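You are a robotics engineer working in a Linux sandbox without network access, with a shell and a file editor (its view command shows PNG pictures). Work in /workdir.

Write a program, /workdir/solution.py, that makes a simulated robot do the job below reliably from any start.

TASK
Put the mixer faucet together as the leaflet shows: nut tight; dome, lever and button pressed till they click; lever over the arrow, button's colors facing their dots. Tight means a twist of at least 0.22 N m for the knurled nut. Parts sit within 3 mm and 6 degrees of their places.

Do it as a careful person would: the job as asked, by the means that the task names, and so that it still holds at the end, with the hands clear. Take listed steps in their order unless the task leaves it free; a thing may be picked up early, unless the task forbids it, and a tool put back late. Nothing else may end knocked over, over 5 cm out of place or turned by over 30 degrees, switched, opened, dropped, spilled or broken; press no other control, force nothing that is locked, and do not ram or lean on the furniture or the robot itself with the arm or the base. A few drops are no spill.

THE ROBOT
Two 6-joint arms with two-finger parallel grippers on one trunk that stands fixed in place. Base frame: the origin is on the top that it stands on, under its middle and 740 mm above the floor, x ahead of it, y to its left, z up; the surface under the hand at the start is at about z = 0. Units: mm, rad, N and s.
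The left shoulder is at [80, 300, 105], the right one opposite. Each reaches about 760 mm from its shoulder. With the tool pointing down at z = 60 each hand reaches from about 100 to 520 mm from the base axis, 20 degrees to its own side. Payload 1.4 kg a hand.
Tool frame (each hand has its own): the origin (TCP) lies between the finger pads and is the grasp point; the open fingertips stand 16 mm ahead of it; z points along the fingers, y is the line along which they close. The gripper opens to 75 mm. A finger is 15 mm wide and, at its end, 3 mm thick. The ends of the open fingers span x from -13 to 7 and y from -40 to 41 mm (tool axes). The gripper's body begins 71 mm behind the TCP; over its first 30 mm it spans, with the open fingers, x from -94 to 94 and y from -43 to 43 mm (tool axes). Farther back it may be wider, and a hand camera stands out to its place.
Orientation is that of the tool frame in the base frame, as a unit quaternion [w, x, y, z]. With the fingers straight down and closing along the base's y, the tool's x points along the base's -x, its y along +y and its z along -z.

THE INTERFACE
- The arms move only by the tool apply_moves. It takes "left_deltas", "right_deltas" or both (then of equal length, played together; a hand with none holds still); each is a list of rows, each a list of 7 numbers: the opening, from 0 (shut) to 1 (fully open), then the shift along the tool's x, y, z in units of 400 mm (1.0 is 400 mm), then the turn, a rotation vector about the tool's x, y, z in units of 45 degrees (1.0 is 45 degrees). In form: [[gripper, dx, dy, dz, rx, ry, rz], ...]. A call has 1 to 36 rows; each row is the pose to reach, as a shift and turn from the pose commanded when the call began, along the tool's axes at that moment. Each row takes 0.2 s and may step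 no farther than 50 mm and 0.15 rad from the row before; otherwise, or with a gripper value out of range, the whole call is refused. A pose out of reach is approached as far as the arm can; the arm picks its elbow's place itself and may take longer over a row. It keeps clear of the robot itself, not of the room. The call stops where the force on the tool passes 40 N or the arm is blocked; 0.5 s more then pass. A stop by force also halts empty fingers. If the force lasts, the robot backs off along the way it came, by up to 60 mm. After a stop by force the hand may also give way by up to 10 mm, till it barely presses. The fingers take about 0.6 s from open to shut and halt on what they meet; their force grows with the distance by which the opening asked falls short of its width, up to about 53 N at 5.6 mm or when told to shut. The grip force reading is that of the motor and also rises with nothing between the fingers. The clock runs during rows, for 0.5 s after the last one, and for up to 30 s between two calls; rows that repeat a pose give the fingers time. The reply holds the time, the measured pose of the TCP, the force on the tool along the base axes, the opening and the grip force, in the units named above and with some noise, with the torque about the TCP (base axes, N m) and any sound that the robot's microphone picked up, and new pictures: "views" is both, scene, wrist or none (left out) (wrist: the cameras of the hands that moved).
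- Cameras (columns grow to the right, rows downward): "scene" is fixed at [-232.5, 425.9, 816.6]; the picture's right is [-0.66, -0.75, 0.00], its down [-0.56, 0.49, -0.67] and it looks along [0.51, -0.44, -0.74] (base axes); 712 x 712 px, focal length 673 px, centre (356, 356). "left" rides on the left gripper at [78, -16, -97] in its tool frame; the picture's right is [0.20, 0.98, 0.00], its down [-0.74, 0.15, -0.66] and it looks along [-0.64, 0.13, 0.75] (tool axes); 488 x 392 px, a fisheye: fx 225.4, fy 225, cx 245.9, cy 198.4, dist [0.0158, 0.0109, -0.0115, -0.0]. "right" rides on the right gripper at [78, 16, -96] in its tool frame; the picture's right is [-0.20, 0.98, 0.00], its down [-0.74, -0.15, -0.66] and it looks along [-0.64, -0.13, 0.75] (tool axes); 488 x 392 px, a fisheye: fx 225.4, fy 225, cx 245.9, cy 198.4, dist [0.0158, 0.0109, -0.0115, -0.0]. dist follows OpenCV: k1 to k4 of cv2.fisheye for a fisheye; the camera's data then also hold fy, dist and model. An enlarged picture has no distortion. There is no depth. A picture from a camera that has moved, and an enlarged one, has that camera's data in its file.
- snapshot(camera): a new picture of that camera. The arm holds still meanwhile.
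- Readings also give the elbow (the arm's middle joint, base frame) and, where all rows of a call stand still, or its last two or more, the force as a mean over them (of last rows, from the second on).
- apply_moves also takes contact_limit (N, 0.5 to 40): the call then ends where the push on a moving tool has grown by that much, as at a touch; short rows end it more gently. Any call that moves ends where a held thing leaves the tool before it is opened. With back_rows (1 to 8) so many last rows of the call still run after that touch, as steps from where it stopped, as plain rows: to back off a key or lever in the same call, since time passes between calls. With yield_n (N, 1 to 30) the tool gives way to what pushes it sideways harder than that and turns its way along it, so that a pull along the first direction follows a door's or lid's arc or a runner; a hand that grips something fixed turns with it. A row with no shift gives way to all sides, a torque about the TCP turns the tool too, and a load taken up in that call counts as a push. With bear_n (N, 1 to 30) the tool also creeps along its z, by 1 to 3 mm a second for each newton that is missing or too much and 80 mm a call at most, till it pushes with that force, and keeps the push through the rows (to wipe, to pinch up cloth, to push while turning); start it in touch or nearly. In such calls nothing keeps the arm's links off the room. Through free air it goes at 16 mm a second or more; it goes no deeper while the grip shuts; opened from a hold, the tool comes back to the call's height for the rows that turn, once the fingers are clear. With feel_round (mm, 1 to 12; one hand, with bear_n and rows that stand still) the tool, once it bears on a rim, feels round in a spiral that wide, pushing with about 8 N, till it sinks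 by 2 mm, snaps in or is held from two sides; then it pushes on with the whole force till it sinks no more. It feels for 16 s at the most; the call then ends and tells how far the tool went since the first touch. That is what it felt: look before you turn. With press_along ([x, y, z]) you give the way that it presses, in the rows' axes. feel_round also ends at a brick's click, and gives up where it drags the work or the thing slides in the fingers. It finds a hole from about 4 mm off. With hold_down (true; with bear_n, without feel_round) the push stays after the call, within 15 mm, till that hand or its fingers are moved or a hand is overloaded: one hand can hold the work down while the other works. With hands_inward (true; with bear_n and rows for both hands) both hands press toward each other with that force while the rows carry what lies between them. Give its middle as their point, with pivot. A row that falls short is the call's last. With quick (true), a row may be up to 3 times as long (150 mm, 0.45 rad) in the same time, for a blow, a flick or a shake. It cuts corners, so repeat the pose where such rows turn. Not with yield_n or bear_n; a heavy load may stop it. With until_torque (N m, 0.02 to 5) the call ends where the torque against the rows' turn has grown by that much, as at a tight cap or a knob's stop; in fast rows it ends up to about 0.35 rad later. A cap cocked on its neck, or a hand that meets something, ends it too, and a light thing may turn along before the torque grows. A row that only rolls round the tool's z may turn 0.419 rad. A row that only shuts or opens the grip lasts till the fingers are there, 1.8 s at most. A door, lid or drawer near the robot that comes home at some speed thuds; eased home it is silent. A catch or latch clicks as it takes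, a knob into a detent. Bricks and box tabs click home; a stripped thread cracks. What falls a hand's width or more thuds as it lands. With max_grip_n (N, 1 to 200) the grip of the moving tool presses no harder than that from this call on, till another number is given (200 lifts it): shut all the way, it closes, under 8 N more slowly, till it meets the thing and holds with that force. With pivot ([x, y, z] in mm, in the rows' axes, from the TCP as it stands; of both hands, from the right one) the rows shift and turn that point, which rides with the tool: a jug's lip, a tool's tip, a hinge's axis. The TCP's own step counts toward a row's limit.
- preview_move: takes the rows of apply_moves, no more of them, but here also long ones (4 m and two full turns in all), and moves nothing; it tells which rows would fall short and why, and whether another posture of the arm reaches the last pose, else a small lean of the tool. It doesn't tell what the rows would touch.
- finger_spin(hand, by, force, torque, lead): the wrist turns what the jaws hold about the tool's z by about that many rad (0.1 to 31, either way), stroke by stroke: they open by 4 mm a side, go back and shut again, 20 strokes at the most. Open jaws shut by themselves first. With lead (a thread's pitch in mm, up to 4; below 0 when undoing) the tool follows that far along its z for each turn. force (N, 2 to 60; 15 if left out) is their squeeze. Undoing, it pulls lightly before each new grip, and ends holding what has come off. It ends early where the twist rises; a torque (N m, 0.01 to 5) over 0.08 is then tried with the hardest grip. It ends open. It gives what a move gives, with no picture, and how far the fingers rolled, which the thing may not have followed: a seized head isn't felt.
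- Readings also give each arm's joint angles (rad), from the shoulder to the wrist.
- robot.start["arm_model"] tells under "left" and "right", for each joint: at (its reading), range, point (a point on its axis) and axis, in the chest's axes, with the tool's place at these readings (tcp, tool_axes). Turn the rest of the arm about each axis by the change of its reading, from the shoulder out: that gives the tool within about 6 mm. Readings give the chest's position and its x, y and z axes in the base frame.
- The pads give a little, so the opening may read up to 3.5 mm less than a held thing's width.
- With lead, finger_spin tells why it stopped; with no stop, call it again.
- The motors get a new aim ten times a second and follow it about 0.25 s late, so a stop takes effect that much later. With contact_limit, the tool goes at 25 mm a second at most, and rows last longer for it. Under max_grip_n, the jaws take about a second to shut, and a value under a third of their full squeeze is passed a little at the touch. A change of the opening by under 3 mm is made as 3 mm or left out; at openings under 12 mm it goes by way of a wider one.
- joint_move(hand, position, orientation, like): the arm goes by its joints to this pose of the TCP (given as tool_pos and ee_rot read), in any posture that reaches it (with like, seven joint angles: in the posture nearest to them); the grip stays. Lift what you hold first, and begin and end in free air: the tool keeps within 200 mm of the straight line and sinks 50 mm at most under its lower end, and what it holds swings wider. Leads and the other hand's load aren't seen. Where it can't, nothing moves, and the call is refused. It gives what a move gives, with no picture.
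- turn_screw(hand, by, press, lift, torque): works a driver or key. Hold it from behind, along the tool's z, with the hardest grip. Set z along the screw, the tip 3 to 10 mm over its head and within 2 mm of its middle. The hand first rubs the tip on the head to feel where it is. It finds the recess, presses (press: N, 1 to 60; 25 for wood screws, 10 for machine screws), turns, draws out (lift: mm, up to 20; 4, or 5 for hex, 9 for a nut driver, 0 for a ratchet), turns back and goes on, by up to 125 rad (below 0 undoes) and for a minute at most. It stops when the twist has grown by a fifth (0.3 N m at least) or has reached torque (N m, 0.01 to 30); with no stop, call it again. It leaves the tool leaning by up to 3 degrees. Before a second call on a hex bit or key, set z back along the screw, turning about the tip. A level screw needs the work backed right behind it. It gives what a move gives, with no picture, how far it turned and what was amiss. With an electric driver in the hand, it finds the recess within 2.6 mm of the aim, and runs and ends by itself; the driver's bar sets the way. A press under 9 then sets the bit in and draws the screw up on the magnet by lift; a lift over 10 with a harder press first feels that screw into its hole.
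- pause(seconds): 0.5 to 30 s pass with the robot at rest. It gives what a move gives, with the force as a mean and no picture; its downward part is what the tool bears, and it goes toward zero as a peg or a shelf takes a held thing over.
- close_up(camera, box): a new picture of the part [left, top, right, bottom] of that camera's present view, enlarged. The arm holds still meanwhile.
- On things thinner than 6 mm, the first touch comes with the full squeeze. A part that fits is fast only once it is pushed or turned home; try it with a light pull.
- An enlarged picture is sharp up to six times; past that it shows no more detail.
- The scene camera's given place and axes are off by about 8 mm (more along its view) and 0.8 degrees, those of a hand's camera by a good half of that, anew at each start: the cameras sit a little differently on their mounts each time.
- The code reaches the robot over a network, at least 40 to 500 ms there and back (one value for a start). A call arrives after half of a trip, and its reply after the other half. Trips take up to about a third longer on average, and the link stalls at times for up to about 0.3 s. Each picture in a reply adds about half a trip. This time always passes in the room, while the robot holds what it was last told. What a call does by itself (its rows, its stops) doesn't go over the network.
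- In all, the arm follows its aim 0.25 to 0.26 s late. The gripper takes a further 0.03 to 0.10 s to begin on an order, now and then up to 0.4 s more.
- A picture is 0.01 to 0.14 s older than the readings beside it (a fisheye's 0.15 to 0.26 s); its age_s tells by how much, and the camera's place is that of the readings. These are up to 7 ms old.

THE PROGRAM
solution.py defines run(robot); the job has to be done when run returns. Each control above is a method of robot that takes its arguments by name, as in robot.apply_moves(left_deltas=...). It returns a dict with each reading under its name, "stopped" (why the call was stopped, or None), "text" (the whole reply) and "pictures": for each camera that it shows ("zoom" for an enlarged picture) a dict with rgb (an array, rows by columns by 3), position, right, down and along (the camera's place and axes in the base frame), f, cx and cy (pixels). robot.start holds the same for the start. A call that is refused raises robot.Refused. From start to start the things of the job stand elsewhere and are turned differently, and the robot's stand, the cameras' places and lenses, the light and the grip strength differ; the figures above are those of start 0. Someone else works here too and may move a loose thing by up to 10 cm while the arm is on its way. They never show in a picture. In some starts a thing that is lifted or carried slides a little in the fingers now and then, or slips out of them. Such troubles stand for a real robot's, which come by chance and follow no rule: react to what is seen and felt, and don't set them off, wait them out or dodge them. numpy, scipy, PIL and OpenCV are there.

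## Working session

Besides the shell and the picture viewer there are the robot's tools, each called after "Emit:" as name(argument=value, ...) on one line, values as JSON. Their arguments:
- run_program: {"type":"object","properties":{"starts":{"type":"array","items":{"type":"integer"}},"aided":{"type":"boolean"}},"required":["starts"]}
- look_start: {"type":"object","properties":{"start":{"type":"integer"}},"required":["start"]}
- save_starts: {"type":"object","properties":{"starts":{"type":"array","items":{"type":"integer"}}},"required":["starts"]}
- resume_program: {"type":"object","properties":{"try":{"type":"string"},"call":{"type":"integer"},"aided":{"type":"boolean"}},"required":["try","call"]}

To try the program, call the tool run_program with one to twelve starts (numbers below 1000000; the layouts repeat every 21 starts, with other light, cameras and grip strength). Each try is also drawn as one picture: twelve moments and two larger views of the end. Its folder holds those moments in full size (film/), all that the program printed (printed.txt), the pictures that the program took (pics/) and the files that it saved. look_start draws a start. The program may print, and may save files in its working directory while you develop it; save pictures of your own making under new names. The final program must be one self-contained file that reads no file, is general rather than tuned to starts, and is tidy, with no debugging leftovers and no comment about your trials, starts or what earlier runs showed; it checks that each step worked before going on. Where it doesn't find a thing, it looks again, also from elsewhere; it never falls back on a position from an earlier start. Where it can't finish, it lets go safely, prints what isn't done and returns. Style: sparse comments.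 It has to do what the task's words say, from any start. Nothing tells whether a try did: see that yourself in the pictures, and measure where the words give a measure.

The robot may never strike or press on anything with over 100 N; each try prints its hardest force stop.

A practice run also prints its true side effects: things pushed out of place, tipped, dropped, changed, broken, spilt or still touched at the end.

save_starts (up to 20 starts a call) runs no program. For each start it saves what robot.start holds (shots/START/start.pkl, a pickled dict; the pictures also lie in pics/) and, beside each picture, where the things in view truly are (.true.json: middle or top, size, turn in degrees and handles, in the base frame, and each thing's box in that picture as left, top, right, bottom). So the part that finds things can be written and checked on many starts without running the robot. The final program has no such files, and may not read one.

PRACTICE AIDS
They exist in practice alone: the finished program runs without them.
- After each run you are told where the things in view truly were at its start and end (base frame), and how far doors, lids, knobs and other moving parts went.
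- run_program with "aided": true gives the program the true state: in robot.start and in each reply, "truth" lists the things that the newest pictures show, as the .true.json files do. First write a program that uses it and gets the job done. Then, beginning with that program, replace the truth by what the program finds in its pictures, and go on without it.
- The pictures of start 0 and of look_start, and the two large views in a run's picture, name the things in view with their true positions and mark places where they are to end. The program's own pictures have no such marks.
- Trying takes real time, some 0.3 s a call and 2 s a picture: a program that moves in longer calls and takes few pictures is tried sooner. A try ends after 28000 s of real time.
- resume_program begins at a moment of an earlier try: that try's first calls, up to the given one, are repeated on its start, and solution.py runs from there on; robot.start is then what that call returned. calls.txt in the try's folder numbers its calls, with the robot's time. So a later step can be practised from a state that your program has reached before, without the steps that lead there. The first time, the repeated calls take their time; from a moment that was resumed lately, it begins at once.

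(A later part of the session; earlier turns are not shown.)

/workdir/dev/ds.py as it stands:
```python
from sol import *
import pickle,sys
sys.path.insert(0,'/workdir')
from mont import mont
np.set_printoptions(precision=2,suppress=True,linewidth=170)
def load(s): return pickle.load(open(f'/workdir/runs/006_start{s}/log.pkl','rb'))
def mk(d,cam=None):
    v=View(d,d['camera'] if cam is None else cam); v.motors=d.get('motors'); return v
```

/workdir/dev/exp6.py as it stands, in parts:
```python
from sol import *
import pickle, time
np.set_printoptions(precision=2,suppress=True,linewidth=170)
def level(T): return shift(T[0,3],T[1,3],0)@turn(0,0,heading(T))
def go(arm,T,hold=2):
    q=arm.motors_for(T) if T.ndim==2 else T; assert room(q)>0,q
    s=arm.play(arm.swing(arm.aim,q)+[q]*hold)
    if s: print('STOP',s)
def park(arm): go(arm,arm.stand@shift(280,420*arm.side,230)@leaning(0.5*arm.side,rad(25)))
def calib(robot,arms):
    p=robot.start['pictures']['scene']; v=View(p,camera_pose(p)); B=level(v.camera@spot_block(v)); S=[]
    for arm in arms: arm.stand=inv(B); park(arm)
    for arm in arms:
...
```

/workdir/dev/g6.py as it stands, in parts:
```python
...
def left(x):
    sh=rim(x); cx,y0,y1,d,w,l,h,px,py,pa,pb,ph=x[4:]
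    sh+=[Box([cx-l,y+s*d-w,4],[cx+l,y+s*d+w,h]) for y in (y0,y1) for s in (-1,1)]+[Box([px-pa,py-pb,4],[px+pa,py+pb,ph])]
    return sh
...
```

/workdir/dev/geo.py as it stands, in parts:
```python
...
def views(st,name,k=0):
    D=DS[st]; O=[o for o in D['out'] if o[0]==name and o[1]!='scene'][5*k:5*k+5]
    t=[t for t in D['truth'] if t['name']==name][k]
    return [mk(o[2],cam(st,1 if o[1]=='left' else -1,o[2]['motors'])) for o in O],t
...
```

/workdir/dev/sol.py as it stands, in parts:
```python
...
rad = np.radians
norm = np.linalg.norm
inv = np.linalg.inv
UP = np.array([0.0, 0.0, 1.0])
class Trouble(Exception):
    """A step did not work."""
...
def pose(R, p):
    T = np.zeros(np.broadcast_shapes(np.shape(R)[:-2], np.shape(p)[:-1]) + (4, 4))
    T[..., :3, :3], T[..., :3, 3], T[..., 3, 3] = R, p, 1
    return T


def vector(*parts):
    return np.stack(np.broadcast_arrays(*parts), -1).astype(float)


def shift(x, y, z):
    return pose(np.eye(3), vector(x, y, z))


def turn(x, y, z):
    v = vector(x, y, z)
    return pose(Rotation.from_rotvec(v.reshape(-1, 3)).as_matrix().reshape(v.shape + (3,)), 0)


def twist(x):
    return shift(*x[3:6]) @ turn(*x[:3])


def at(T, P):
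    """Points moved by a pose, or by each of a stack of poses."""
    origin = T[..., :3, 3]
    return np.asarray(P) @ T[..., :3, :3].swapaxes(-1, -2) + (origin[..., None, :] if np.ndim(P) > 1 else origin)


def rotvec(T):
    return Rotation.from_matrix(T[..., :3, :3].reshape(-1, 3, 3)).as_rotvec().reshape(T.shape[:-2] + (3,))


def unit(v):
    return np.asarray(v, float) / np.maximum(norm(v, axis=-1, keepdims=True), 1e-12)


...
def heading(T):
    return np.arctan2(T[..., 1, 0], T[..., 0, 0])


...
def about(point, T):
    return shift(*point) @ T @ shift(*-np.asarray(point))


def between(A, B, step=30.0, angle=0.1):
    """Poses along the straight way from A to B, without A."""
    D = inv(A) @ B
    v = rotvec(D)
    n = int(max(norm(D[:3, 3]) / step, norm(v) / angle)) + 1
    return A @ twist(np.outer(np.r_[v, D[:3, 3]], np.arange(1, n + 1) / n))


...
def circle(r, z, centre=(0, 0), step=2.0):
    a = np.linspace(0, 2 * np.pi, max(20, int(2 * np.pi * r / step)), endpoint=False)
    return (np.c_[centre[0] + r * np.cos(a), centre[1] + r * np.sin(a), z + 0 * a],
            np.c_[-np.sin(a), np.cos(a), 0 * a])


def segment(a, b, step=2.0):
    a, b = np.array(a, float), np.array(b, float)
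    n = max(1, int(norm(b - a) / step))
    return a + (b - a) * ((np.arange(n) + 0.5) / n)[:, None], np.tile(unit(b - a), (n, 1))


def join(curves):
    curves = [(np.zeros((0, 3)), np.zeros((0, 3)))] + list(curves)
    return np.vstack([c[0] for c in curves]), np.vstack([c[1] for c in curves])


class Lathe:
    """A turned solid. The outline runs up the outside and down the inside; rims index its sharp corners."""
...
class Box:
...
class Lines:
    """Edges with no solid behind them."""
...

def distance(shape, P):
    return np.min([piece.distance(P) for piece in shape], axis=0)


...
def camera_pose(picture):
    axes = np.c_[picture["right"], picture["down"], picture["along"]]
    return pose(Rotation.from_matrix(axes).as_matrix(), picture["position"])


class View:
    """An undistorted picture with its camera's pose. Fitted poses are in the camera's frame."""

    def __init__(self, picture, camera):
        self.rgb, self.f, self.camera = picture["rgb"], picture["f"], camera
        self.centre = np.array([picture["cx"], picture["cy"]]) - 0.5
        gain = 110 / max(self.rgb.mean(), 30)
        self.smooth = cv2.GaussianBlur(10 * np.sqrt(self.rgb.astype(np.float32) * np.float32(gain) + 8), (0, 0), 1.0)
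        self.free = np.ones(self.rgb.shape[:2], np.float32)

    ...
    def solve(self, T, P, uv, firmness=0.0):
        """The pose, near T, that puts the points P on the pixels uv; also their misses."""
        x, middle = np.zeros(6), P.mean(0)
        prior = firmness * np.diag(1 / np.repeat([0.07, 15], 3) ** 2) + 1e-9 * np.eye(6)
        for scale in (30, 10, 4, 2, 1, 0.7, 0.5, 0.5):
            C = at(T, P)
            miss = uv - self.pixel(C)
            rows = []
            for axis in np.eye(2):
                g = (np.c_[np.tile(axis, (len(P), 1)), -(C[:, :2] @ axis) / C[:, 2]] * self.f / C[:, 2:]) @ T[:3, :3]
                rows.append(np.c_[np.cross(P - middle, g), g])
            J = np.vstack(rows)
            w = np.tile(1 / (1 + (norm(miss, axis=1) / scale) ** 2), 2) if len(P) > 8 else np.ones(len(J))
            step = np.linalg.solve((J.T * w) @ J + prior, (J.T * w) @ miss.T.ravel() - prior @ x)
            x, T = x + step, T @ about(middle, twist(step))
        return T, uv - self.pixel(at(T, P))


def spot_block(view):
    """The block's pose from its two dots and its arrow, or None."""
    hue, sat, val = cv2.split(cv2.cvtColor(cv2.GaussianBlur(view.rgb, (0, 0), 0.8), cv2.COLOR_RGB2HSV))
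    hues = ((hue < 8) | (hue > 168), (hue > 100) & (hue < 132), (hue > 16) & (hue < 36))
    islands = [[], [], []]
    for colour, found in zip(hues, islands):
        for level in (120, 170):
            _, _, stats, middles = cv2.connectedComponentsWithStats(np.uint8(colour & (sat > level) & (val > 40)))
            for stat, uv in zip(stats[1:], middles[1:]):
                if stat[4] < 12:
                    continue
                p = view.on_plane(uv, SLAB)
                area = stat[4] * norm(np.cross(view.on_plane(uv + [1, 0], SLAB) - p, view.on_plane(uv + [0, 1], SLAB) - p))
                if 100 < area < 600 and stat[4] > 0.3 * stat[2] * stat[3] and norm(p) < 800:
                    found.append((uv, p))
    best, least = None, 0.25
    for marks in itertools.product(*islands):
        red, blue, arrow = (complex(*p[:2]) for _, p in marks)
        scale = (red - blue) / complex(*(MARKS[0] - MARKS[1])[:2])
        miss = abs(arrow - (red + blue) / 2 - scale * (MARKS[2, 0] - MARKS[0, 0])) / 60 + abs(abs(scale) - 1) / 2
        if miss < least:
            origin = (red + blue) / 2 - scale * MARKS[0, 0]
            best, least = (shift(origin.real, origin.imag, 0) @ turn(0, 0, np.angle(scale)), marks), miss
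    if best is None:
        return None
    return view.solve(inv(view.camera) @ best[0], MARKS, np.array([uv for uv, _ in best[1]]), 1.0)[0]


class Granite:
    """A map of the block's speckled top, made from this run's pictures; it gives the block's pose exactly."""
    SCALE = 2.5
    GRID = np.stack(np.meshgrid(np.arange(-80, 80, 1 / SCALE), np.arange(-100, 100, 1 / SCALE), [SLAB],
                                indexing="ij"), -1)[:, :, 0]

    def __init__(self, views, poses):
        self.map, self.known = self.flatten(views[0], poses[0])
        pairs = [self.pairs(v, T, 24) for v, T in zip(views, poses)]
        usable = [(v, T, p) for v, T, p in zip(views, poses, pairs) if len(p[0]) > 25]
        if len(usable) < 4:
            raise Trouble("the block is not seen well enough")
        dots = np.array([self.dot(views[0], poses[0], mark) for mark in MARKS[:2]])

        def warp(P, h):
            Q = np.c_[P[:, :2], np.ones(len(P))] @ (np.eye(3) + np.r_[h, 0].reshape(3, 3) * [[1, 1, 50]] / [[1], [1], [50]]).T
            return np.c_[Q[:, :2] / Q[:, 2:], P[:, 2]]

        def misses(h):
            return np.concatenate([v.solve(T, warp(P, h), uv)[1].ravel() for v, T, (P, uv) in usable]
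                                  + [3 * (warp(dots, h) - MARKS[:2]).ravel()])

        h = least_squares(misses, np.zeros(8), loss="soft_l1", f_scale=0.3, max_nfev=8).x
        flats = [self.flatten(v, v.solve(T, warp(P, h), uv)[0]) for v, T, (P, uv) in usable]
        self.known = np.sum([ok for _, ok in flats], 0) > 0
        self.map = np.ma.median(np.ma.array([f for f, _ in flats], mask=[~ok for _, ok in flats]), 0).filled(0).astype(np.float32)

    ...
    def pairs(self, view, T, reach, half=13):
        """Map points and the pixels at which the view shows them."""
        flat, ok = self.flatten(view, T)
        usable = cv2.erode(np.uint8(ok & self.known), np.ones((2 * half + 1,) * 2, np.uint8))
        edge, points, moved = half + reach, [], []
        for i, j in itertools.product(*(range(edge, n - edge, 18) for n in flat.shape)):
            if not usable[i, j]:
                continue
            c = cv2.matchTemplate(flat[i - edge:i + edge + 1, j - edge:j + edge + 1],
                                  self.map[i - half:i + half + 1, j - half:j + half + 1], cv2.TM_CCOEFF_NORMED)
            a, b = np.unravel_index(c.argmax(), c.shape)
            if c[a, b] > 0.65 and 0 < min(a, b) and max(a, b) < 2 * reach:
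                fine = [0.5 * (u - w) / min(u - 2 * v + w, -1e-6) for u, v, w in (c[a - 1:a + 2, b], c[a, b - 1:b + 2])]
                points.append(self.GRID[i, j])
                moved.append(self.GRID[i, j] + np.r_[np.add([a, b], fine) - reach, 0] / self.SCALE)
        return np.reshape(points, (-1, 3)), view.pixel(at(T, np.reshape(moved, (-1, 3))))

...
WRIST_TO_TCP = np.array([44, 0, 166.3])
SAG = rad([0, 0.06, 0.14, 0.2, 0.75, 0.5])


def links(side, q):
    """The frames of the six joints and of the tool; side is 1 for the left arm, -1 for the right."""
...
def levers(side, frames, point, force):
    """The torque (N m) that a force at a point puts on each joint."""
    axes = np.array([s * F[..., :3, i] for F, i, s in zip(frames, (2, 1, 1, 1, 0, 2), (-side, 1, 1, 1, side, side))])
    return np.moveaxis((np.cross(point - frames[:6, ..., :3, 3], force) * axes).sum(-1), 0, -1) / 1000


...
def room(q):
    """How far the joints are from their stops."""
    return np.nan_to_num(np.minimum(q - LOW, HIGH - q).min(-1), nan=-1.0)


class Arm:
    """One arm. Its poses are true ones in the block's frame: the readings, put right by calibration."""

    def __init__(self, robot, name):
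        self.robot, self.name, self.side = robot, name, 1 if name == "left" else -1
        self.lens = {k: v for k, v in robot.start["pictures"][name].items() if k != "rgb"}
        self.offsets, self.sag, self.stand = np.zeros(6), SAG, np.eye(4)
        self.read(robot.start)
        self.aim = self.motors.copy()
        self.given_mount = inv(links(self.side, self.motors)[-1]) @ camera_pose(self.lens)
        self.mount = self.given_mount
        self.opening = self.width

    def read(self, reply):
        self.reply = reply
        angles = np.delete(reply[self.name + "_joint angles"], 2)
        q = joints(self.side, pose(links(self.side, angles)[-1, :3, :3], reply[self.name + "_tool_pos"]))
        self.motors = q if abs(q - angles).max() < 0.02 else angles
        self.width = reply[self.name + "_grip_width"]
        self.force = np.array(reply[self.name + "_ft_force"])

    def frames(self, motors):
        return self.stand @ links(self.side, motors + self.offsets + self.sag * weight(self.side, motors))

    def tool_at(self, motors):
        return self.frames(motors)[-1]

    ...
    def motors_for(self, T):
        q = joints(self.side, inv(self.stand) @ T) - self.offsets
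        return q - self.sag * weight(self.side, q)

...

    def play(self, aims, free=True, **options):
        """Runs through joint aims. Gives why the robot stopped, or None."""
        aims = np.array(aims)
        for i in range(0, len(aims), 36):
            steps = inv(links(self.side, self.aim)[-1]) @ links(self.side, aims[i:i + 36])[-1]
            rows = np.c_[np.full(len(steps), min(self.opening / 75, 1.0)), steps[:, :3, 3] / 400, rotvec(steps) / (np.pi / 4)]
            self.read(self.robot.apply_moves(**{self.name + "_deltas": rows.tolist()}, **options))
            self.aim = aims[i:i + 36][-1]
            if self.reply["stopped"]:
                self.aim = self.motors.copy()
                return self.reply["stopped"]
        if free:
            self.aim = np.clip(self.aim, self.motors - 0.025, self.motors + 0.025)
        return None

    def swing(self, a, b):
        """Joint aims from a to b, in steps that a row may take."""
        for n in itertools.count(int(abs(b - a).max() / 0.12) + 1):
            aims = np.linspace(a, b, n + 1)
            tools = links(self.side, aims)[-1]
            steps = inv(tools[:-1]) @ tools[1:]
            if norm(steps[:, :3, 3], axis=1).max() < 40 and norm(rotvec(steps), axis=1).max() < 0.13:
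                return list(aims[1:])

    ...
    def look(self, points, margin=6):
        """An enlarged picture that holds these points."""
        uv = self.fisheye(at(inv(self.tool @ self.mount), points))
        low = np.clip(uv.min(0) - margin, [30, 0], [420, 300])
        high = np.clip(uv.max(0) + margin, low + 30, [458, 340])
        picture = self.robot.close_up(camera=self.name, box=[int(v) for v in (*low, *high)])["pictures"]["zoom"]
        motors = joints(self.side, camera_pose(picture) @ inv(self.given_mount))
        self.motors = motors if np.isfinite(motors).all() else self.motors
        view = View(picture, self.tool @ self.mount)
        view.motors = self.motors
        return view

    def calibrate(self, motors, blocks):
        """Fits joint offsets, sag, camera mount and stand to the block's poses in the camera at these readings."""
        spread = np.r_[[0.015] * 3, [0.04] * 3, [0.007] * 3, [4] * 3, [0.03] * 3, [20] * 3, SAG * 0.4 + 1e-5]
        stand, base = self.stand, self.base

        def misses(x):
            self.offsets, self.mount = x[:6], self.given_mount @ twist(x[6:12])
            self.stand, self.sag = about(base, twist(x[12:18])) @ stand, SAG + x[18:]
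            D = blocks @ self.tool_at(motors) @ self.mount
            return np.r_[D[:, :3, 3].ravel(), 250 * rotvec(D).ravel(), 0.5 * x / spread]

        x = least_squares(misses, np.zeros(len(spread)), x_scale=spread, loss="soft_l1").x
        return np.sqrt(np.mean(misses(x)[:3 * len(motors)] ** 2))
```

```bash
cd /workdir; cp -r src dev/src_old; cp dev/sol.py dev/sol_old.py; sed -i 's/^from sol import/from sol_old import/' dev/ds.py dev/exp5.py dev/exp6.py
python3 - <<'E'
s=open('src/a_geometry.py').read()
s=s[:s.index('def distance(shape, P):')]
s=s.replace('''def between(A, B''','''def level(T):
    return shift(T[0, 3], T[1, 3], 0) @ turn(0, 0, heading(T))


def raised(T, z):
    return shift(0, 0, z) @ T


def between(A, B''')
s+='''def rod(r, a, b):
    """A round bar between two points (x, z)."""
    way = np.subtract(b, a)
    return Lathe([(r, 0), (r, norm(way)), (0, norm(way)), (0, 0)], [], shift(a[0], 0, a[1]) @ turn(0, np.arctan2(*way), 0))


class Shape:
    """A solid made of pieces."""

    def __init__(self, *pieces):
        self.pieces, self.sketches = pieces, {}
        points = np.vstack([p.edges(eye)[0] for p in pieces for eye in np.r_[np.eye(3), -np.eye(3)] * 400])
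        self.skin = points[np.unique(points // 7, axis=0, return_index=True)[1]]
        self.middle, self.half = (points.max(0) + points.min(0)) / 2, np.ptp(points, axis=0) / 2

    def distance(self, P, reach=30):
        """Signed distances; exact only within reach."""
        d = (abs(P - self.middle) - self.half).max(-1)
        near = d < reach
        d[near] = np.min([piece.distance(P[near]) for piece in self.pieces], axis=0)
        return d

    def hides(self, P, eye):
        rays = P[:, None] + unit(eye - P)[:, None] * np.cumsum(np.linspace(0.5, 5, 45))[:, None]
        return self.distance(rays, 1).min(1) < -0.25

    def edges(self, eye):
        P, t = join(piece.edges(eye) for piece in self.pieces)
        seen = ~self.hides(P, eye)
        return P[seen], t[seen]

    def sketch(self, eyes, count):
        """For each eye, a few edge points and their directions."""
        ways = unit(eyes - self.middle)
        cells = np.round(np.arctan2(ways[:, 1], ways[:, 0]) / rad(15)) % 24 + 24 * np.round(np.arccos(ways[:, 2]) / rad(12))
        cells, index = np.unique(cells, return_inverse=True)
        for cell in set(cells) - set(self.sketches):
            way = (turn(0, 0, rad(15) * (cell % 24)) @ turn(0, rad(12) * (cell // 24), 0))[:3, 2]
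            edges = np.array(self.edges(self.middle + 250 * way), np.float32)
            self.sketches[cell] = edges[:, (np.arange(96) * 0.618034 % 1 * edges.shape[1]).astype(int)]
        return np.stack([self.sketches[cell][:, :count] for cell in cells], 1)[:, index]


'''
open('src/a_geometry.py','w').write(s)
E
cat > src/b_shapes.py <<'E'
# ---------------------------------------------------------------- the things
# The world frame is the block's: its origin lies on the table under the faucet, and the arrow points along -x.
# A part's origin is at its foot, and its lug, handle or tube points along -x.

SLAB, FLOOR = 33.0, 4.0
MARKS = np.array([[-20, 55, SLAB], [-20, -55, SLAB], [-45, 0, SLAB]])
ARROW = np.array([[-37, 12.9, SLAB], [-37, -12.9, SLAB], [-61, 0, SLAB]])
SLAB_CORNERS = np.array([[x, y, SLAB] for x in (-65, 65) for y in (-85, 85)])
BLOCK = Shape(Box([-65, -85, 0], [65, 85, SLAB], step=8),
              Lathe([(21.15, SLAB), (21.15, 108), (20, 119.5), (18.6, 121), (17.5, 118), (17.5, 85), (0, 85), (0, SLAB)], [0, 3]),
              Lines(*(circle(8.9, SLAB, mark, 1.5) for mark in MARKS[:2]), *(segment(ARROW[i - 1], ARROW[i], 1.5) for i in range(3))))

FOOT = Shape(Lathe([(29, 0), (29, 6), (26.5, 10), (21.8, 10), (21.8, 0)], [0, 2, 3, 4]))
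GLIDE = Shape(Lathe([(26.05, 0), (26.05, 2.5), (21.85, 2.5), (21.85, 0)], range(4)))
SPOUT = Shape(Lathe([(26.5, 0), (26.5, 50), (21.8, 50), (21.8, 0)], range(4)),
              rod(9.45, (-28, 20.6), (-105, 82.7)), rod(9.45, (-105, 82.7), (-124, 95.9)),
              Lathe([(12.45, 71.7), (12.45, 102.8), (8.45, 107.2), (0, 107.2), (0, 71.7)], range(3), shift(-131.7, 0, 0)))
CARTRIDGE = Shape(Lathe([(17.45, 0), (17.45, 36.3), (11, 36.3), (11, 52.8), (9.5, 54.5), (0, 54.5), (0, 0)], range(4)),
                  Box([-4.4, -4.4, 54], [4.4, 4.4, 75.1]), Box([-21, -3.75, 27.6], [-17, 3.75, 35.3], step=0.8))
NUT = Shape(Lathe([(26.6, 0), (26.6, 20), (20.1, 20), (20.1, 26.9), (11.8, 26.9), (11.8, 15), (20, 15), (20, 0)], range(5)))
DOME = Shape(Lathe([(27, 0), (27, 8.5), (25.5, 12), (23.4, 15), (20, 17), (12.7, 18), (12.7, 15.5), (20, 10), (20, 0)], [0, 5]))
LEVER = Shape(Lathe([(17, 0), (17, 28.4), (15.5, 30.5), (8.45, 30.5), (8.45, 23), (0, 23), (0, 0)], range(5)),
              Box([-91.6, -7.4, 20.6], [-15, 7.4, 26]))
BUTTON = Shape(Lathe([(7.5, 0), (7.5, 12), (6.6, 12.9), (0, 12.9), (0, 0)], [0, 1], step=1))

RIM = [Box([-85, -135, 0], [-81, 135, 10], step=6), Box([81, -135, 0], [85, 135, 10], step=6),
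       Box([-85, -135, 0], [85, -131, 10], step=6), Box([-85, 131, 0], [85, 135, 10], step=6)]
RING_RESTS = [Box([-70, y - 2, FLOOR], [-14, y + 2, 13]) for y in (-12, 12, 76, 100)] + [Box([27, 80.5, FLOOR], [57, 93.5, 74])]
LEVER_REST = [Box([-53, -94.5, FLOOR], [-31, -86.5, 23])]
TRAYS = [Shape(*RIM, *RING_RESTS), Shape(*RIM, *LEVER_REST)]

LEAFLET_ZONE = Shape(Box([0, -340, -40], [150, 340, 310], shift(105, 0, 0) @ turn(0, rad(27), 0), step=30))
MAST = Shape(Lathe([(70, 0), (70, 600), (0, 600), (0, 0)], [0, 1], step=30))
PLINTH = Shape(Lathe([(50, 0), (50, 135), (0, 135), (0, 0)], [0, 1], step=30))
UPPER_ARM = Shape(Box([-42, -45, -40], [42, 45, 300], step=30))
FOREARM = Shape(Box([-45, -45, -40], [290, 45, 105], step=30))
HAND = Shape(Box([-100, -65, -260], [105, 65, 16], step=30))


class Thing:
    def __init__(self, name, shape, place=None):
        self.name, self.shape, self.pose = name, shape, place

    def points(self):
        return at(self.pose, self.shape.skin)

    def middle(self):
        return at(self.pose, self.shape.middle)

    def hides(self, P, eye):
        inward = inv(self.pose)
        return self.shape.hides(at(inward, P), at(inward, eye))


class Part(Thing):
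    """Its foot meets the faucet at the height entry and ends at seat; the fingers stop short of that by drop.

    Grips are heights of the fingertips over the foot, the best first. Slopes are the part's tilts at rest.
    """

    def __init__(self, name, shape, width, grips, entry, seat, drop=0, keyed=False, slopes=(0,)):
        super().__init__(name, shape)
        self.width, self.grips, self.entry, self.seat, self.drop = width, grips, entry, seat, drop
        self.keyed, self.slopes = keyed, slopes

    def resting(self, x, y, yaw, floor, attitude):
        """Poses in which the part's lowest point lies on a floor."""
        return shift(x, y, floor - at(attitude, self.shape.skin)[..., 2].min(-1)) @ turn(0, 0, yaw) @ attitude


def kit():
    return [Part("foot ring", FOOT, 57, (2, 3.5), 121, 33, drop=20),
            Part("lower glide ring", GLIDE, 51, (-2.5, 0.5, 1.5), 121, 43, drop=14),
            Part("spout", SPOUT, 52, (16, 30, 38), 121, 45.5, keyed=True, slopes=(-32, 0)),
            Part("upper glide ring", GLIDE, 51, (-2.5, 0.5, 1.5), 121, 95.5, drop=7),
            Part("cartridge", CARTRIDGE, 22, (41,), 121, 85, keyed=True),
            Part("nut", NUT, 53, (5,), 128, 103, drop=4),
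            Part("dome", DOME, 53, (2.5, 4), 138, 123, drop=3),
            Part("lever", LEVER, 34, (8,), 161, 141, keyed=True, slopes=(-15, 0)),
            Part("button", BUTTON, 15, (3,), 171.5, 165, drop=8, keyed=True)]


E
cat > src/c_vision.py <<'E'
# ---------------------------------------------------------------- pictures

def camera_pose(picture):
    axes = np.c_[picture["right"], picture["down"], picture["along"]]
    return pose(Rotation.from_matrix(axes).as_matrix(), picture["position"])


class View:
    """An undistorted picture with its camera's pose."""

    def __init__(self, picture, camera):
        self.rgb, self.f, self.camera = picture["rgb"], picture["f"], camera
        self.centre = np.array([picture["cx"], picture["cy"]]) - 0.5
        gain = 110 / max(self.rgb.mean(), 30)
        self.smooth = cv2.GaussianBlur(10 * np.sqrt(self.rgb.astype(np.float32) * np.float32(gain) + 8), (0, 0), 1.0)
        self.free = np.ones(self.rgb.shape[:2], np.float32)
        self.edge_maps = {}

    @property
    def eye(self):
        return self.camera[:3, 3]

    def pixel(self, P):
        C = at(inv(self.camera), P)
        return C[..., :2] / np.maximum(C[..., 2:], 1e-3) * self.f + self.centre

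    def zoom(self, point):
        """Pixels per mm."""
        return self.f / norm(point - self.eye)

    def slopes(self, P, pivot, ways):
        """How far the points' pixels move along these ways with a turn about the pivot and a shift."""
        C = at(inv(self.camera), P)
        g = (np.c_[ways, -(ways * C[:, :2]).sum(1) / C[:, 2]] * self.f / C[:, 2:]) @ self.camera[:3, :3].T
        return np.c_[np.cross(P - pivot, g), g]

    def on_plane(self, uv, z):
        way = vector(*np.moveaxis((uv - self.centre) / self.f, -1, 0), 1) @ self.camera[:3, :3].T
        return self.eye + way * (z - self.eye[2]) / np.minimum(way[..., 2:], -1e-3)

    def sample(self, image, uv, border=cv2.BORDER_REPLICATE):
        grid = np.clip(uv, -9, 9999).astype(np.float32).reshape(len(uv), -1, 2)
        values = cv2.remap(image, grid, None, cv2.INTER_LINEAR, borderMode=border)
        return values.reshape(uv.shape[:-1] + image.shape[2:])

    def colours(self, P):
        return self.sample(self.rgb, self.pixel(P)).astype(float)

    def shows(self, P):
        return self.sample(self.free, self.pixel(P), cv2.BORDER_CONSTANT) > 0.99

    def blank(self, P):
        """Leaves out the outline of these points."""
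        cv2.fillConvexPoly(self.free, cv2.convexHull(np.clip(self.pixel(P), -20000, 20000).astype(np.int32)), 0)

    def outline(self, shape, T, screens):
        """The shape's edges that this view should show, and their share of all."""
        P, t = shape.edges(at(inv(T), self.eye))
        seen = np.ones(len(P), bool)
        for screen in screens:
            seen &= ~screen.hides(at(T, P), self.eye)
        seen &= self.shows(at(T, P))
        return P[seen], t[seen], seen.mean()

    def find_edges(self, P, t, reach):
        """Searches across each edge: gives its normals, offsets (px) and weights."""
        uv = self.pixel(P)
        way = unit(self.pixel(P + 0.01 * t) - uv)
        normal = np.c_[-way[:, 1], way[:, 0]]
        k = np.arange(-int(reach) - 2, int(reach) + 3)
        spots = uv[:, None] + normal[:, None] * k[:, None]
        profile = sum(self.sample(self.smooth, spots + s * way[:, None]) for s in (-2, 0, 2)) / 3
        g = norm(profile[:, 2:] - profile[:, :-2], axis=-1) / 2
        a, b, c, k = g[:, :-2], g[:, 1:-1], g[:, 2:], k[2:-2]
        peak = (b >= a) & (b > c) & (b > 0.8)
        best = (peak * np.sqrt(b) * np.exp(-(k / reach) ** 2)).argmax(1)
        pick = np.arange(len(P)), best
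        offset = k[best] + 0.5 * (a - c)[pick] / np.minimum((a - 2 * b + c)[pick], -1e-6)
        weight = peak[pick] * np.minimum(b[pick] / 3, 1)
        return normal, np.where(weight > 0, offset, 0), weight

    def edge_map(self, slack):
        """For eight directions, how clearly an edge runs that way within so many pixels."""
        if slack not in self.edge_maps:
            gx, gy = (cv2.Sobel(self.smooth, -1, *order, scale=1 / 8) for order in ((1, 0), (0, 1)))
            doubled = (gy * gy - gx * gx).sum(-1) - 2j * (gx * gy).sum(-1)
            strength = np.clip((np.sqrt(abs(doubled)) - 0.6) / 3, 0, 1) * self.free
            disc = cv2.getStructuringElement(cv2.MORPH_ELLIPSE, (2 * (slack // 2) + 1,) * 2)
            maps = np.array([cv2.GaussianBlur(cv2.dilate(np.float32(strength * np.cos(np.angle(doubled) / 2 - a) ** 12), disc),
                                              (0, 0), 0.3 + slack / 3) for a in np.arange(8) * np.pi / 8])
            maps = np.where(self.free > 0, maps - 0.7 * np.roll(maps, 4, 0), 0.1)
            self.edge_maps[slack] = np.pad(maps, ((0, 0), (1, 1), (1, 1)), constant_values=0.1).astype(np.float32)
        return self.edge_maps[slack]

    def rate(self, shape, poses, slack, count=96):
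        """How well the picture's edges bear out each pose, to within slack mm."""
        C = (inv(self.camera) @ poses).astype(np.float32)
        R, origin = C[:, :3, :3], C[:, None, :3, 3]
        P, t = shape.sketch(-(origin @ R)[:, 0], count) @ R.swapaxes(1, 2)
        P += origin
        flat = P[..., :2] / np.maximum(P[..., 2:], 1)
        way = t[..., :2] - flat * t[..., 2:]
        maps = self.edge_map(int(np.clip(slack * self.zoom(poses[len(poses) // 2, :3, 3]), 1, 24)))
        u, v = np.moveaxis(np.clip(flat * np.float32(self.f) + np.float32(self.centre + 1.5), 0, len(maps[0]) - 1).astype(int), -1, 0)
        return maps[np.rint(np.arctan2(way[..., 1], way[..., 0]) * np.float32(8 / np.pi)).astype(int) % 8, v, u].mean(1)

    def solve(self, T, P, uv, firmness=0.0):
        """The pose, near T, that puts the points P on the pixels uv; also their misses."""
        x = np.zeros(6)
        prior = firmness * np.diag(1 / np.repeat([0.07, 15], 3) ** 2) + 1e-9 * np.eye(6)
        for scale in (30, 10, 4, 2, 1, 0.7, 0.5, 0.5):
            W = at(T, P)
            miss = uv - self.pixel(W)
            J = np.vstack([self.slopes(W, W.mean(0), np.tile(axis, (len(P), 1))) for axis in np.eye(2)])
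            w = np.tile(1 / (1 + (norm(miss, axis=1) / scale) ** 2), 2) if len(P) > 8 else np.ones(len(J))
            step = np.linalg.solve((J.T * w) @ J + prior, (J.T * w) @ miss.T.ravel() - prior @ x)
            x, T = x + step, about(W.mean(0), twist(step)) @ T
        return T, uv - self.pixel(at(T, P))


def fit(views, shape, T, doubt, reaches=(2, 1.5, 1, 0.7, 0.5), screens=()):
    """Draws a shape's edges onto those in the views. Doubt: how far off T's turns and shifts may be. Gives pose and score."""
    prior, moved = np.diag(10 / np.square(doubt)), np.zeros(6)
    for i, reach in enumerate(reaches):
        if i % 3 == 0:
            outlines = [(view, *view.outline(shape, T, screens)) for view in views]
            outlines = [(view, P, t) for view, P, t, share in outlines if len(P) > 12 and share > 0.15]
            if not outlines:
                return T, 0.0
        rows = []
        for view, P, t in outlines:
            pixels = max(reach * view.zoom(T[:3, 3]), 2)
            normal, offset, weight = view.find_edges(at(T, P), t @ T[:3, :3].T, pixels)
            rows.append((view.slopes(at(T, P), T[:3, 3], normal), offset, weight, np.full(len(P), pixels)))
        J, offset, weight, pixels = map(np.concatenate, zip(*rows))
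        step = np.zeros(6)
        for sharpness in (1, 2, 3):
            w = weight / (1 + ((offset - J @ step) * sharpness / pixels) ** 2) ** 2
            step = np.linalg.solve((J.T * w) @ J + prior, (J.T * w) @ offset - prior @ moved)
        moved, T = moved + step, about(T[:3, 3], twist(step)) @ T
    return T, float(np.mean(weight * np.exp(-2 * ((offset - J @ step) / pixels) ** 2)))


def refine(views, shape, guesses, doubt, slacks=(3, 1.5, 0.8), screens=()):
    """Searches round the guessed poses, ever more finely, and fits the best. Gives pose and score."""
    dice, poses = np.random.default_rng(0), np.reshape(guesses, (-1, 4, 4))
    for i, slack in enumerate(slacks):
        steps = twist((dice.normal(size=(3000, 6)) * doubt * 0.4 ** i).T)
        steps[:len(poses)] = np.eye(4)
        poses = poses[np.arange(3000) % len(poses)]
        pivots = shift(*at(poses, shape.middle).T)
        poses = pivots @ steps @ inv(pivots) @ poses
        poses = poses[np.argsort(-sum(view.rate(shape, poses, slack) for view in views))[:40]]
    return max((fit(views, shape, T, doubt, screens=screens) for T in poses[[0, 2, 6]]), key=lambda result: result[1])


def spot_block(view):
    """The block's pose from its two dots and its arrow, or None."""
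    hue, sat, val = cv2.split(cv2.cvtColor(cv2.GaussianBlur(view.rgb, (0, 0), 0.8), cv2.COLOR_RGB2HSV))
    hues = ((hue < 8) | (hue > 168), (hue > 100) & (hue < 132), (hue > 16) & (hue < 36))
    islands = [[], [], []]
    for colour, found in zip(hues, islands):
        for floor in (120, 170):
            _, _, stats, middles = cv2.connectedComponentsWithStats(np.uint8(colour & (sat > floor) & (val > 40)))
            for stat, uv in zip(stats[1:], middles[1:]):
                if stat[4] < 12:
                    continue
                p, *near = view.on_plane(uv + [[0, 0], [1, 0], [0, 1]], SLAB)
                area = stat[4] * norm(np.cross(*(near - p)))
                if 100 < area < 600 and stat[4] > 0.3 * stat[2] * stat[3] and norm(p) < 800:
                    found.append((uv, p))
    best, least = None, 0.25
    for marks in itertools.product(*islands):
        red, blue, arrow = (complex(*p[:2]) for _, p in marks)
        scale = (red - blue) / complex(*(MARKS[0] - MARKS[1])[:2])
        miss = abs(arrow - (red + blue) / 2 - scale * (MARKS[2, 0] - MARKS[0, 0])) / 60 + abs(abs(scale) - 1) / 2
        if miss < least:
            origin = (red + blue) / 2 - scale * MARKS[0, 0]
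            best, least = (shift(origin.real, origin.imag, 0) @ turn(0, 0, np.angle(scale)), marks), miss
    return None if best is None else view.solve(best[0], MARKS, np.array([uv for uv, _ in best[1]]), 1.0)[0]


class Granite:
    """A map of the block's speckled top, made from this run's pictures; it gives the block's pose exactly."""
    SCALE = 2.5
    GRID = np.stack(np.meshgrid(np.arange(-80, 80, 1 / SCALE), np.arange(-100, 100, 1 / SCALE), [SLAB],
                                indexing="ij"), -1)[:, :, 0]

    def __init__(self, views, poses):
        self.map, self.known = self.flatten(views[0], poses[0])
        pairs = [self.pairs(v, T, 24) for v, T in zip(views, poses)]
        usable = [(v, T, p) for v, T, p in zip(views, poses, pairs) if len(p[0]) > 25]
        if len(usable) < 4:
            raise Trouble("the block is not seen well enough")
        dots = np.array([self.dot(views[0], poses[0], mark) for mark in MARKS[:2]])

        def warp(P, h):
            Q = np.c_[P[:, :2], np.ones(len(P))] @ (np.eye(3) + np.r_[h, 0].reshape(3, 3) * [[1, 1, 50]] / [[1], [1], [50]]).T
            return np.c_[Q[:, :2] / Q[:, 2:], P[:, 2]]

        def misses(h):
            return np.concatenate([v.solve(T, warp(P, h), uv)[1].ravel() for v, T, (P, uv) in usable]
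                                  + [3 * (warp(dots, h) - MARKS[:2]).ravel()])

        h = least_squares(misses, np.zeros(8), loss="soft_l1", f_scale=0.3, max_nfev=8).x
        flats = [self.flatten(v, v.solve(T, warp(P, h), uv)[0]) for v, T, (P, uv) in usable]
        self.known = np.sum([ok for _, ok in flats], 0) > 0
        self.map = np.ma.median(np.ma.array([f for f, _ in flats], mask=[~ok for _, ok in flats]), 0).filled(0).astype(np.float32)

    def dot(self, view, T, mark):
        colour = view.colours(at(T, self.GRID))
        away = norm(self.GRID - mark, axis=-1)
        tint = colour[..., 0] - colour[..., 2]
        inner, outer = np.median(tint[away < 5]), np.median(tint[(away > 11) & (away < 14)])
        return self.GRID[((tint - outer) / (inner - outer) > 0.5) & (away < 12)].mean(0)

    def flatten(self, view, T):
        way = unit(at(inv(T), view.eye) - self.GRID)
        along = np.clip(-(self.GRID * way)[..., :2].sum(-1) / np.maximum((way[..., :2] ** 2).sum(-1), 1e-6), 0, 95 / way[..., 2])
        clear = norm((self.GRID + along[..., None] * way)[..., :2], axis=-1) > 24
        ok = clear & view.shows(at(T, self.GRID)) & (abs(self.GRID[..., :2]) < [63, 83]).all(-1)
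        flat = view.sample(view.rgb.astype(np.float32).mean(-1), view.pixel(at(T, self.GRID)))
        mean = cv2.GaussianBlur(flat, (0, 0), 8)
        return (flat - mean) / (mean + 10), ok

    def pairs(self, view, T, reach, half=13):
        """Map points and the pixels at which the view shows them."""
        flat, ok = self.flatten(view, T)
        usable = cv2.erode(np.uint8(ok & self.known), np.ones((2 * half + 1,) * 2, np.uint8))
        edge, points, moved = half + reach, [], []
        for i, j in itertools.product(*(range(edge, n - edge, 18) for n in flat.shape)):
            if not usable[i, j]:
                continue
            c = cv2.matchTemplate(flat[i - edge:i + edge + 1, j - edge:j + edge + 1],
                                  self.map[i - half:i + half + 1, j - half:j + half + 1], cv2.TM_CCOEFF_NORMED)
            a, b = np.unravel_index(c.argmax(), c.shape)
            if c[a, b] > 0.65 and 0 < min(a, b) and max(a, b) < 2 * reach:
                fine = [0.5 * (u - w) / min(u - 2 * v + w, -1e-6) for u, v, w in (c[a - 1:a + 2, b], c[a, b - 1:b + 2])]
                points.append(self.GRID[i, j])
                moved.append(self.GRID[i, j] + np.r_[np.add([a, b], fine) - reach, 0] / self.SCALE)
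        return np.reshape(points, (-1, 3)), view.pixel(at(T, np.reshape(moved, (-1, 3))))

    def track(self, view, T=np.eye(4)):
        """The block's pose, or None."""
        for reach in (28, 6):
            P, uv = self.pairs(view, T, reach)
            if len(P) < 20:
                return None
            T, miss = view.solve(T, P, uv)
        good = P[norm(miss, axis=1) < 0.7]
        return T if len(good) >= 20 and np.linalg.eigvalsh(np.cov(good[:, :2].T))[0] > 40 else None


E
python3 - <<'E'
s=open('/workdir/src/d_arm.py').read()
s=s.replace('''SAG = rad([0, 0.06, 0.14, 0.2, 0.75, 0.5])
''','''SAG = rad([0, 0.06, 0.14, 0.2, 0.75, 0.5])
STIFFNESS = np.array([85, 85, 85, 10, 10, 10])
''')
s=s.replace('''class Arm:
''','''def finger(width, side):
    """Points on both faces of a finger, in the tool's frame."""
    points = []
    for z in (16, 11, 5, -3, -12, -22, -33, -45, -56):
        back, thickness = np.interp(z, [-58, -52, -39, 16], [-96, -80, -58, -6]), np.interp(z, [-55, -10, 16], [24, 7, 3])
        for x in np.linspace(back, 6.5, int((6.5 - back) / (4 + (16 - z) / 7)) + 1):
            points += [(x, side * (width / 2 + y), z) for y in (0, thickness)]
    return np.array(points)


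def hand(width, side):
    """Balls (x, y, z, radius) that make up a hand."""
    fingers = np.r_[finger(width, 1), finger(width, -1)]
    palm = [(x, y, -73, 15) for x in np.linspace(-81, -7, 5) for y in np.linspace(-1, 1, 5) * max(28, width / 2 + 9)]
    motor = [(-44, 0, z, 33) for z in (-110, -140, -170, -200)]
    camera = [(x, -16 * side * x / 84, -108, 12) for x in (10, 32, 54)] + [(84, -16 * side, -104, 22)]
    return np.r_[np.c_[fingers, np.zeros(len(fingers))], palm, motor, camera]


class Arm:
''')
s=s.replace('''        self.opening = self.width
''','''        self.opening, self.lead, self.load, self.hold = self.width, np.zeros(6), None, None
''')
a=s.index('    def play('); b=s.index('    def swing(')
s=s[:a]+'''    def play(self, aims, **options):
        """Runs through joint aims. Gives why the robot stopped, or None."""
        aims = np.array(aims)
        for i in range(0, len(aims), 36):
            steps = inv(links(self.side, self.aim)[-1]) @ links(self.side, aims[i:i + 36])[-1]
            rows = np.c_[np.full(len(steps), min(self.opening / 75, 1.0)), steps[:, :3, 3] / 400, rotvec(steps) / (np.pi / 4)]
            self.read(self.robot.apply_moves(**{self.name + "_deltas": rows.tolist()}, **options))
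            self.aim = aims[i:i + 36][-1]
            if self.reply["stopped"]:
                self.aim, self.lead = self.motors.copy(), np.zeros(6)
                return self.reply["stopped"]
        return None

    def go(self, aims):
        """A move through free air."""
        stop = self.play(aims)
        if stop:
            raise Trouble(f"the {self.name} arm stopped: {stop}")
        self.aim = np.clip(self.aim, self.motors - 0.03, self.motors + 0.03)
        self.lead = self.aim - self.motors

    def grip(self, opening, **options):
        self.opening = opening
        return self.play([self.aim] * 2, **options)

    def aim_for(self, T, push=0.0):
        """The joint aim at which the soft arm holds T and bears down with this force."""
        q = self.motors_for(T)
        if np.any(room(q) < 0):
            raise Trouble(f"out of the {self.name} arm's reach")
        return q + self.lead + levers(self.side, self.frames(q), T[..., :3, 3], -push * UP) / STIFFNESS

    def step(self, T, push=0.0, **options):
        aim = self.aim_for(T, push)
        return self.play(self.swing(self.aim, aim) + [aim], **options)

    def follow(self, T, tolerance=1.5, stride=15.0, point=np.zeros(3)):
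        """Goes straight to T in short calls, each making up for what the last fell short. Gives what is left."""
        way = list(between(self.tool, T, stride))
        for i, waypoint in enumerate(way + [T] * 8):
            self.step(waypoint)
            self.lead = np.clip(self.aim - self.motors, -0.04, 0.04)
            miss = at(T, point) - at(self.tool, point)
            if i >= len(way) - 1 and norm(miss * [1, 1, 0.6]) < tolerance:
                break
        return miss

    def rise(self, height):
        """Straight up."""
        self.lead = np.zeros(6)
        aims = self.aim_for(between(self.tool, raised(self.tool, height), 12))
        self.go(self.swing(self.aim, aims[0]) + list(aims))

'''+s[b:]
s=s.replace('''        view.motors = self.motors
''','''        view.motors = self.motors
        for side in (1, -1):
            view.blank(at(self.tool, finger(self.width - 2, side) * [1.05, 1.03, 1.05]))
''')
s=s.replace('''    def calibrate(self, motors, blocks):
        """Fits joint offsets, sag, camera mount and stand to the block's poses in the camera at these readings."""
''','''    def calibrate(self, views, blocks):
        """Fits joint offsets, sag, camera mount and stand to the block's poses in these views."""
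        motors, cameras = np.array([v.motors for v in views]), inv(blocks) @ np.array([v.camera for v in views])
''').replace("D = blocks @ self.tool_at(motors) @ self.mount","D = inv(cameras) @ self.tool_at(motors) @ self.mount")
open('/workdir/src/d_arm.py','w').write(s+'\n')
E
grep -n "D = " -B3 -A3 src/d_arm.py | tail -12
```

```text
205-        def misses(x):
206-            self.offsets, self.mount = x[:6], self.given_mount @ twist(x[6:12])
207-            self.stand, self.sag = about(base, twist(x[12:18])) @ stand, SAG + x[18:]
208:            D = inv(cameras) @ self.tool_at(motors) @ self.mount
209-            return np.r_[D[:, :3, 3].ravel(), 250 * rotvec(D).ravel(), 0.5 * x / spread]
210-
211-        x = least_squares(misses, np.zeros(len(spread)), x_scale=spread, loss="soft_l1").x
```

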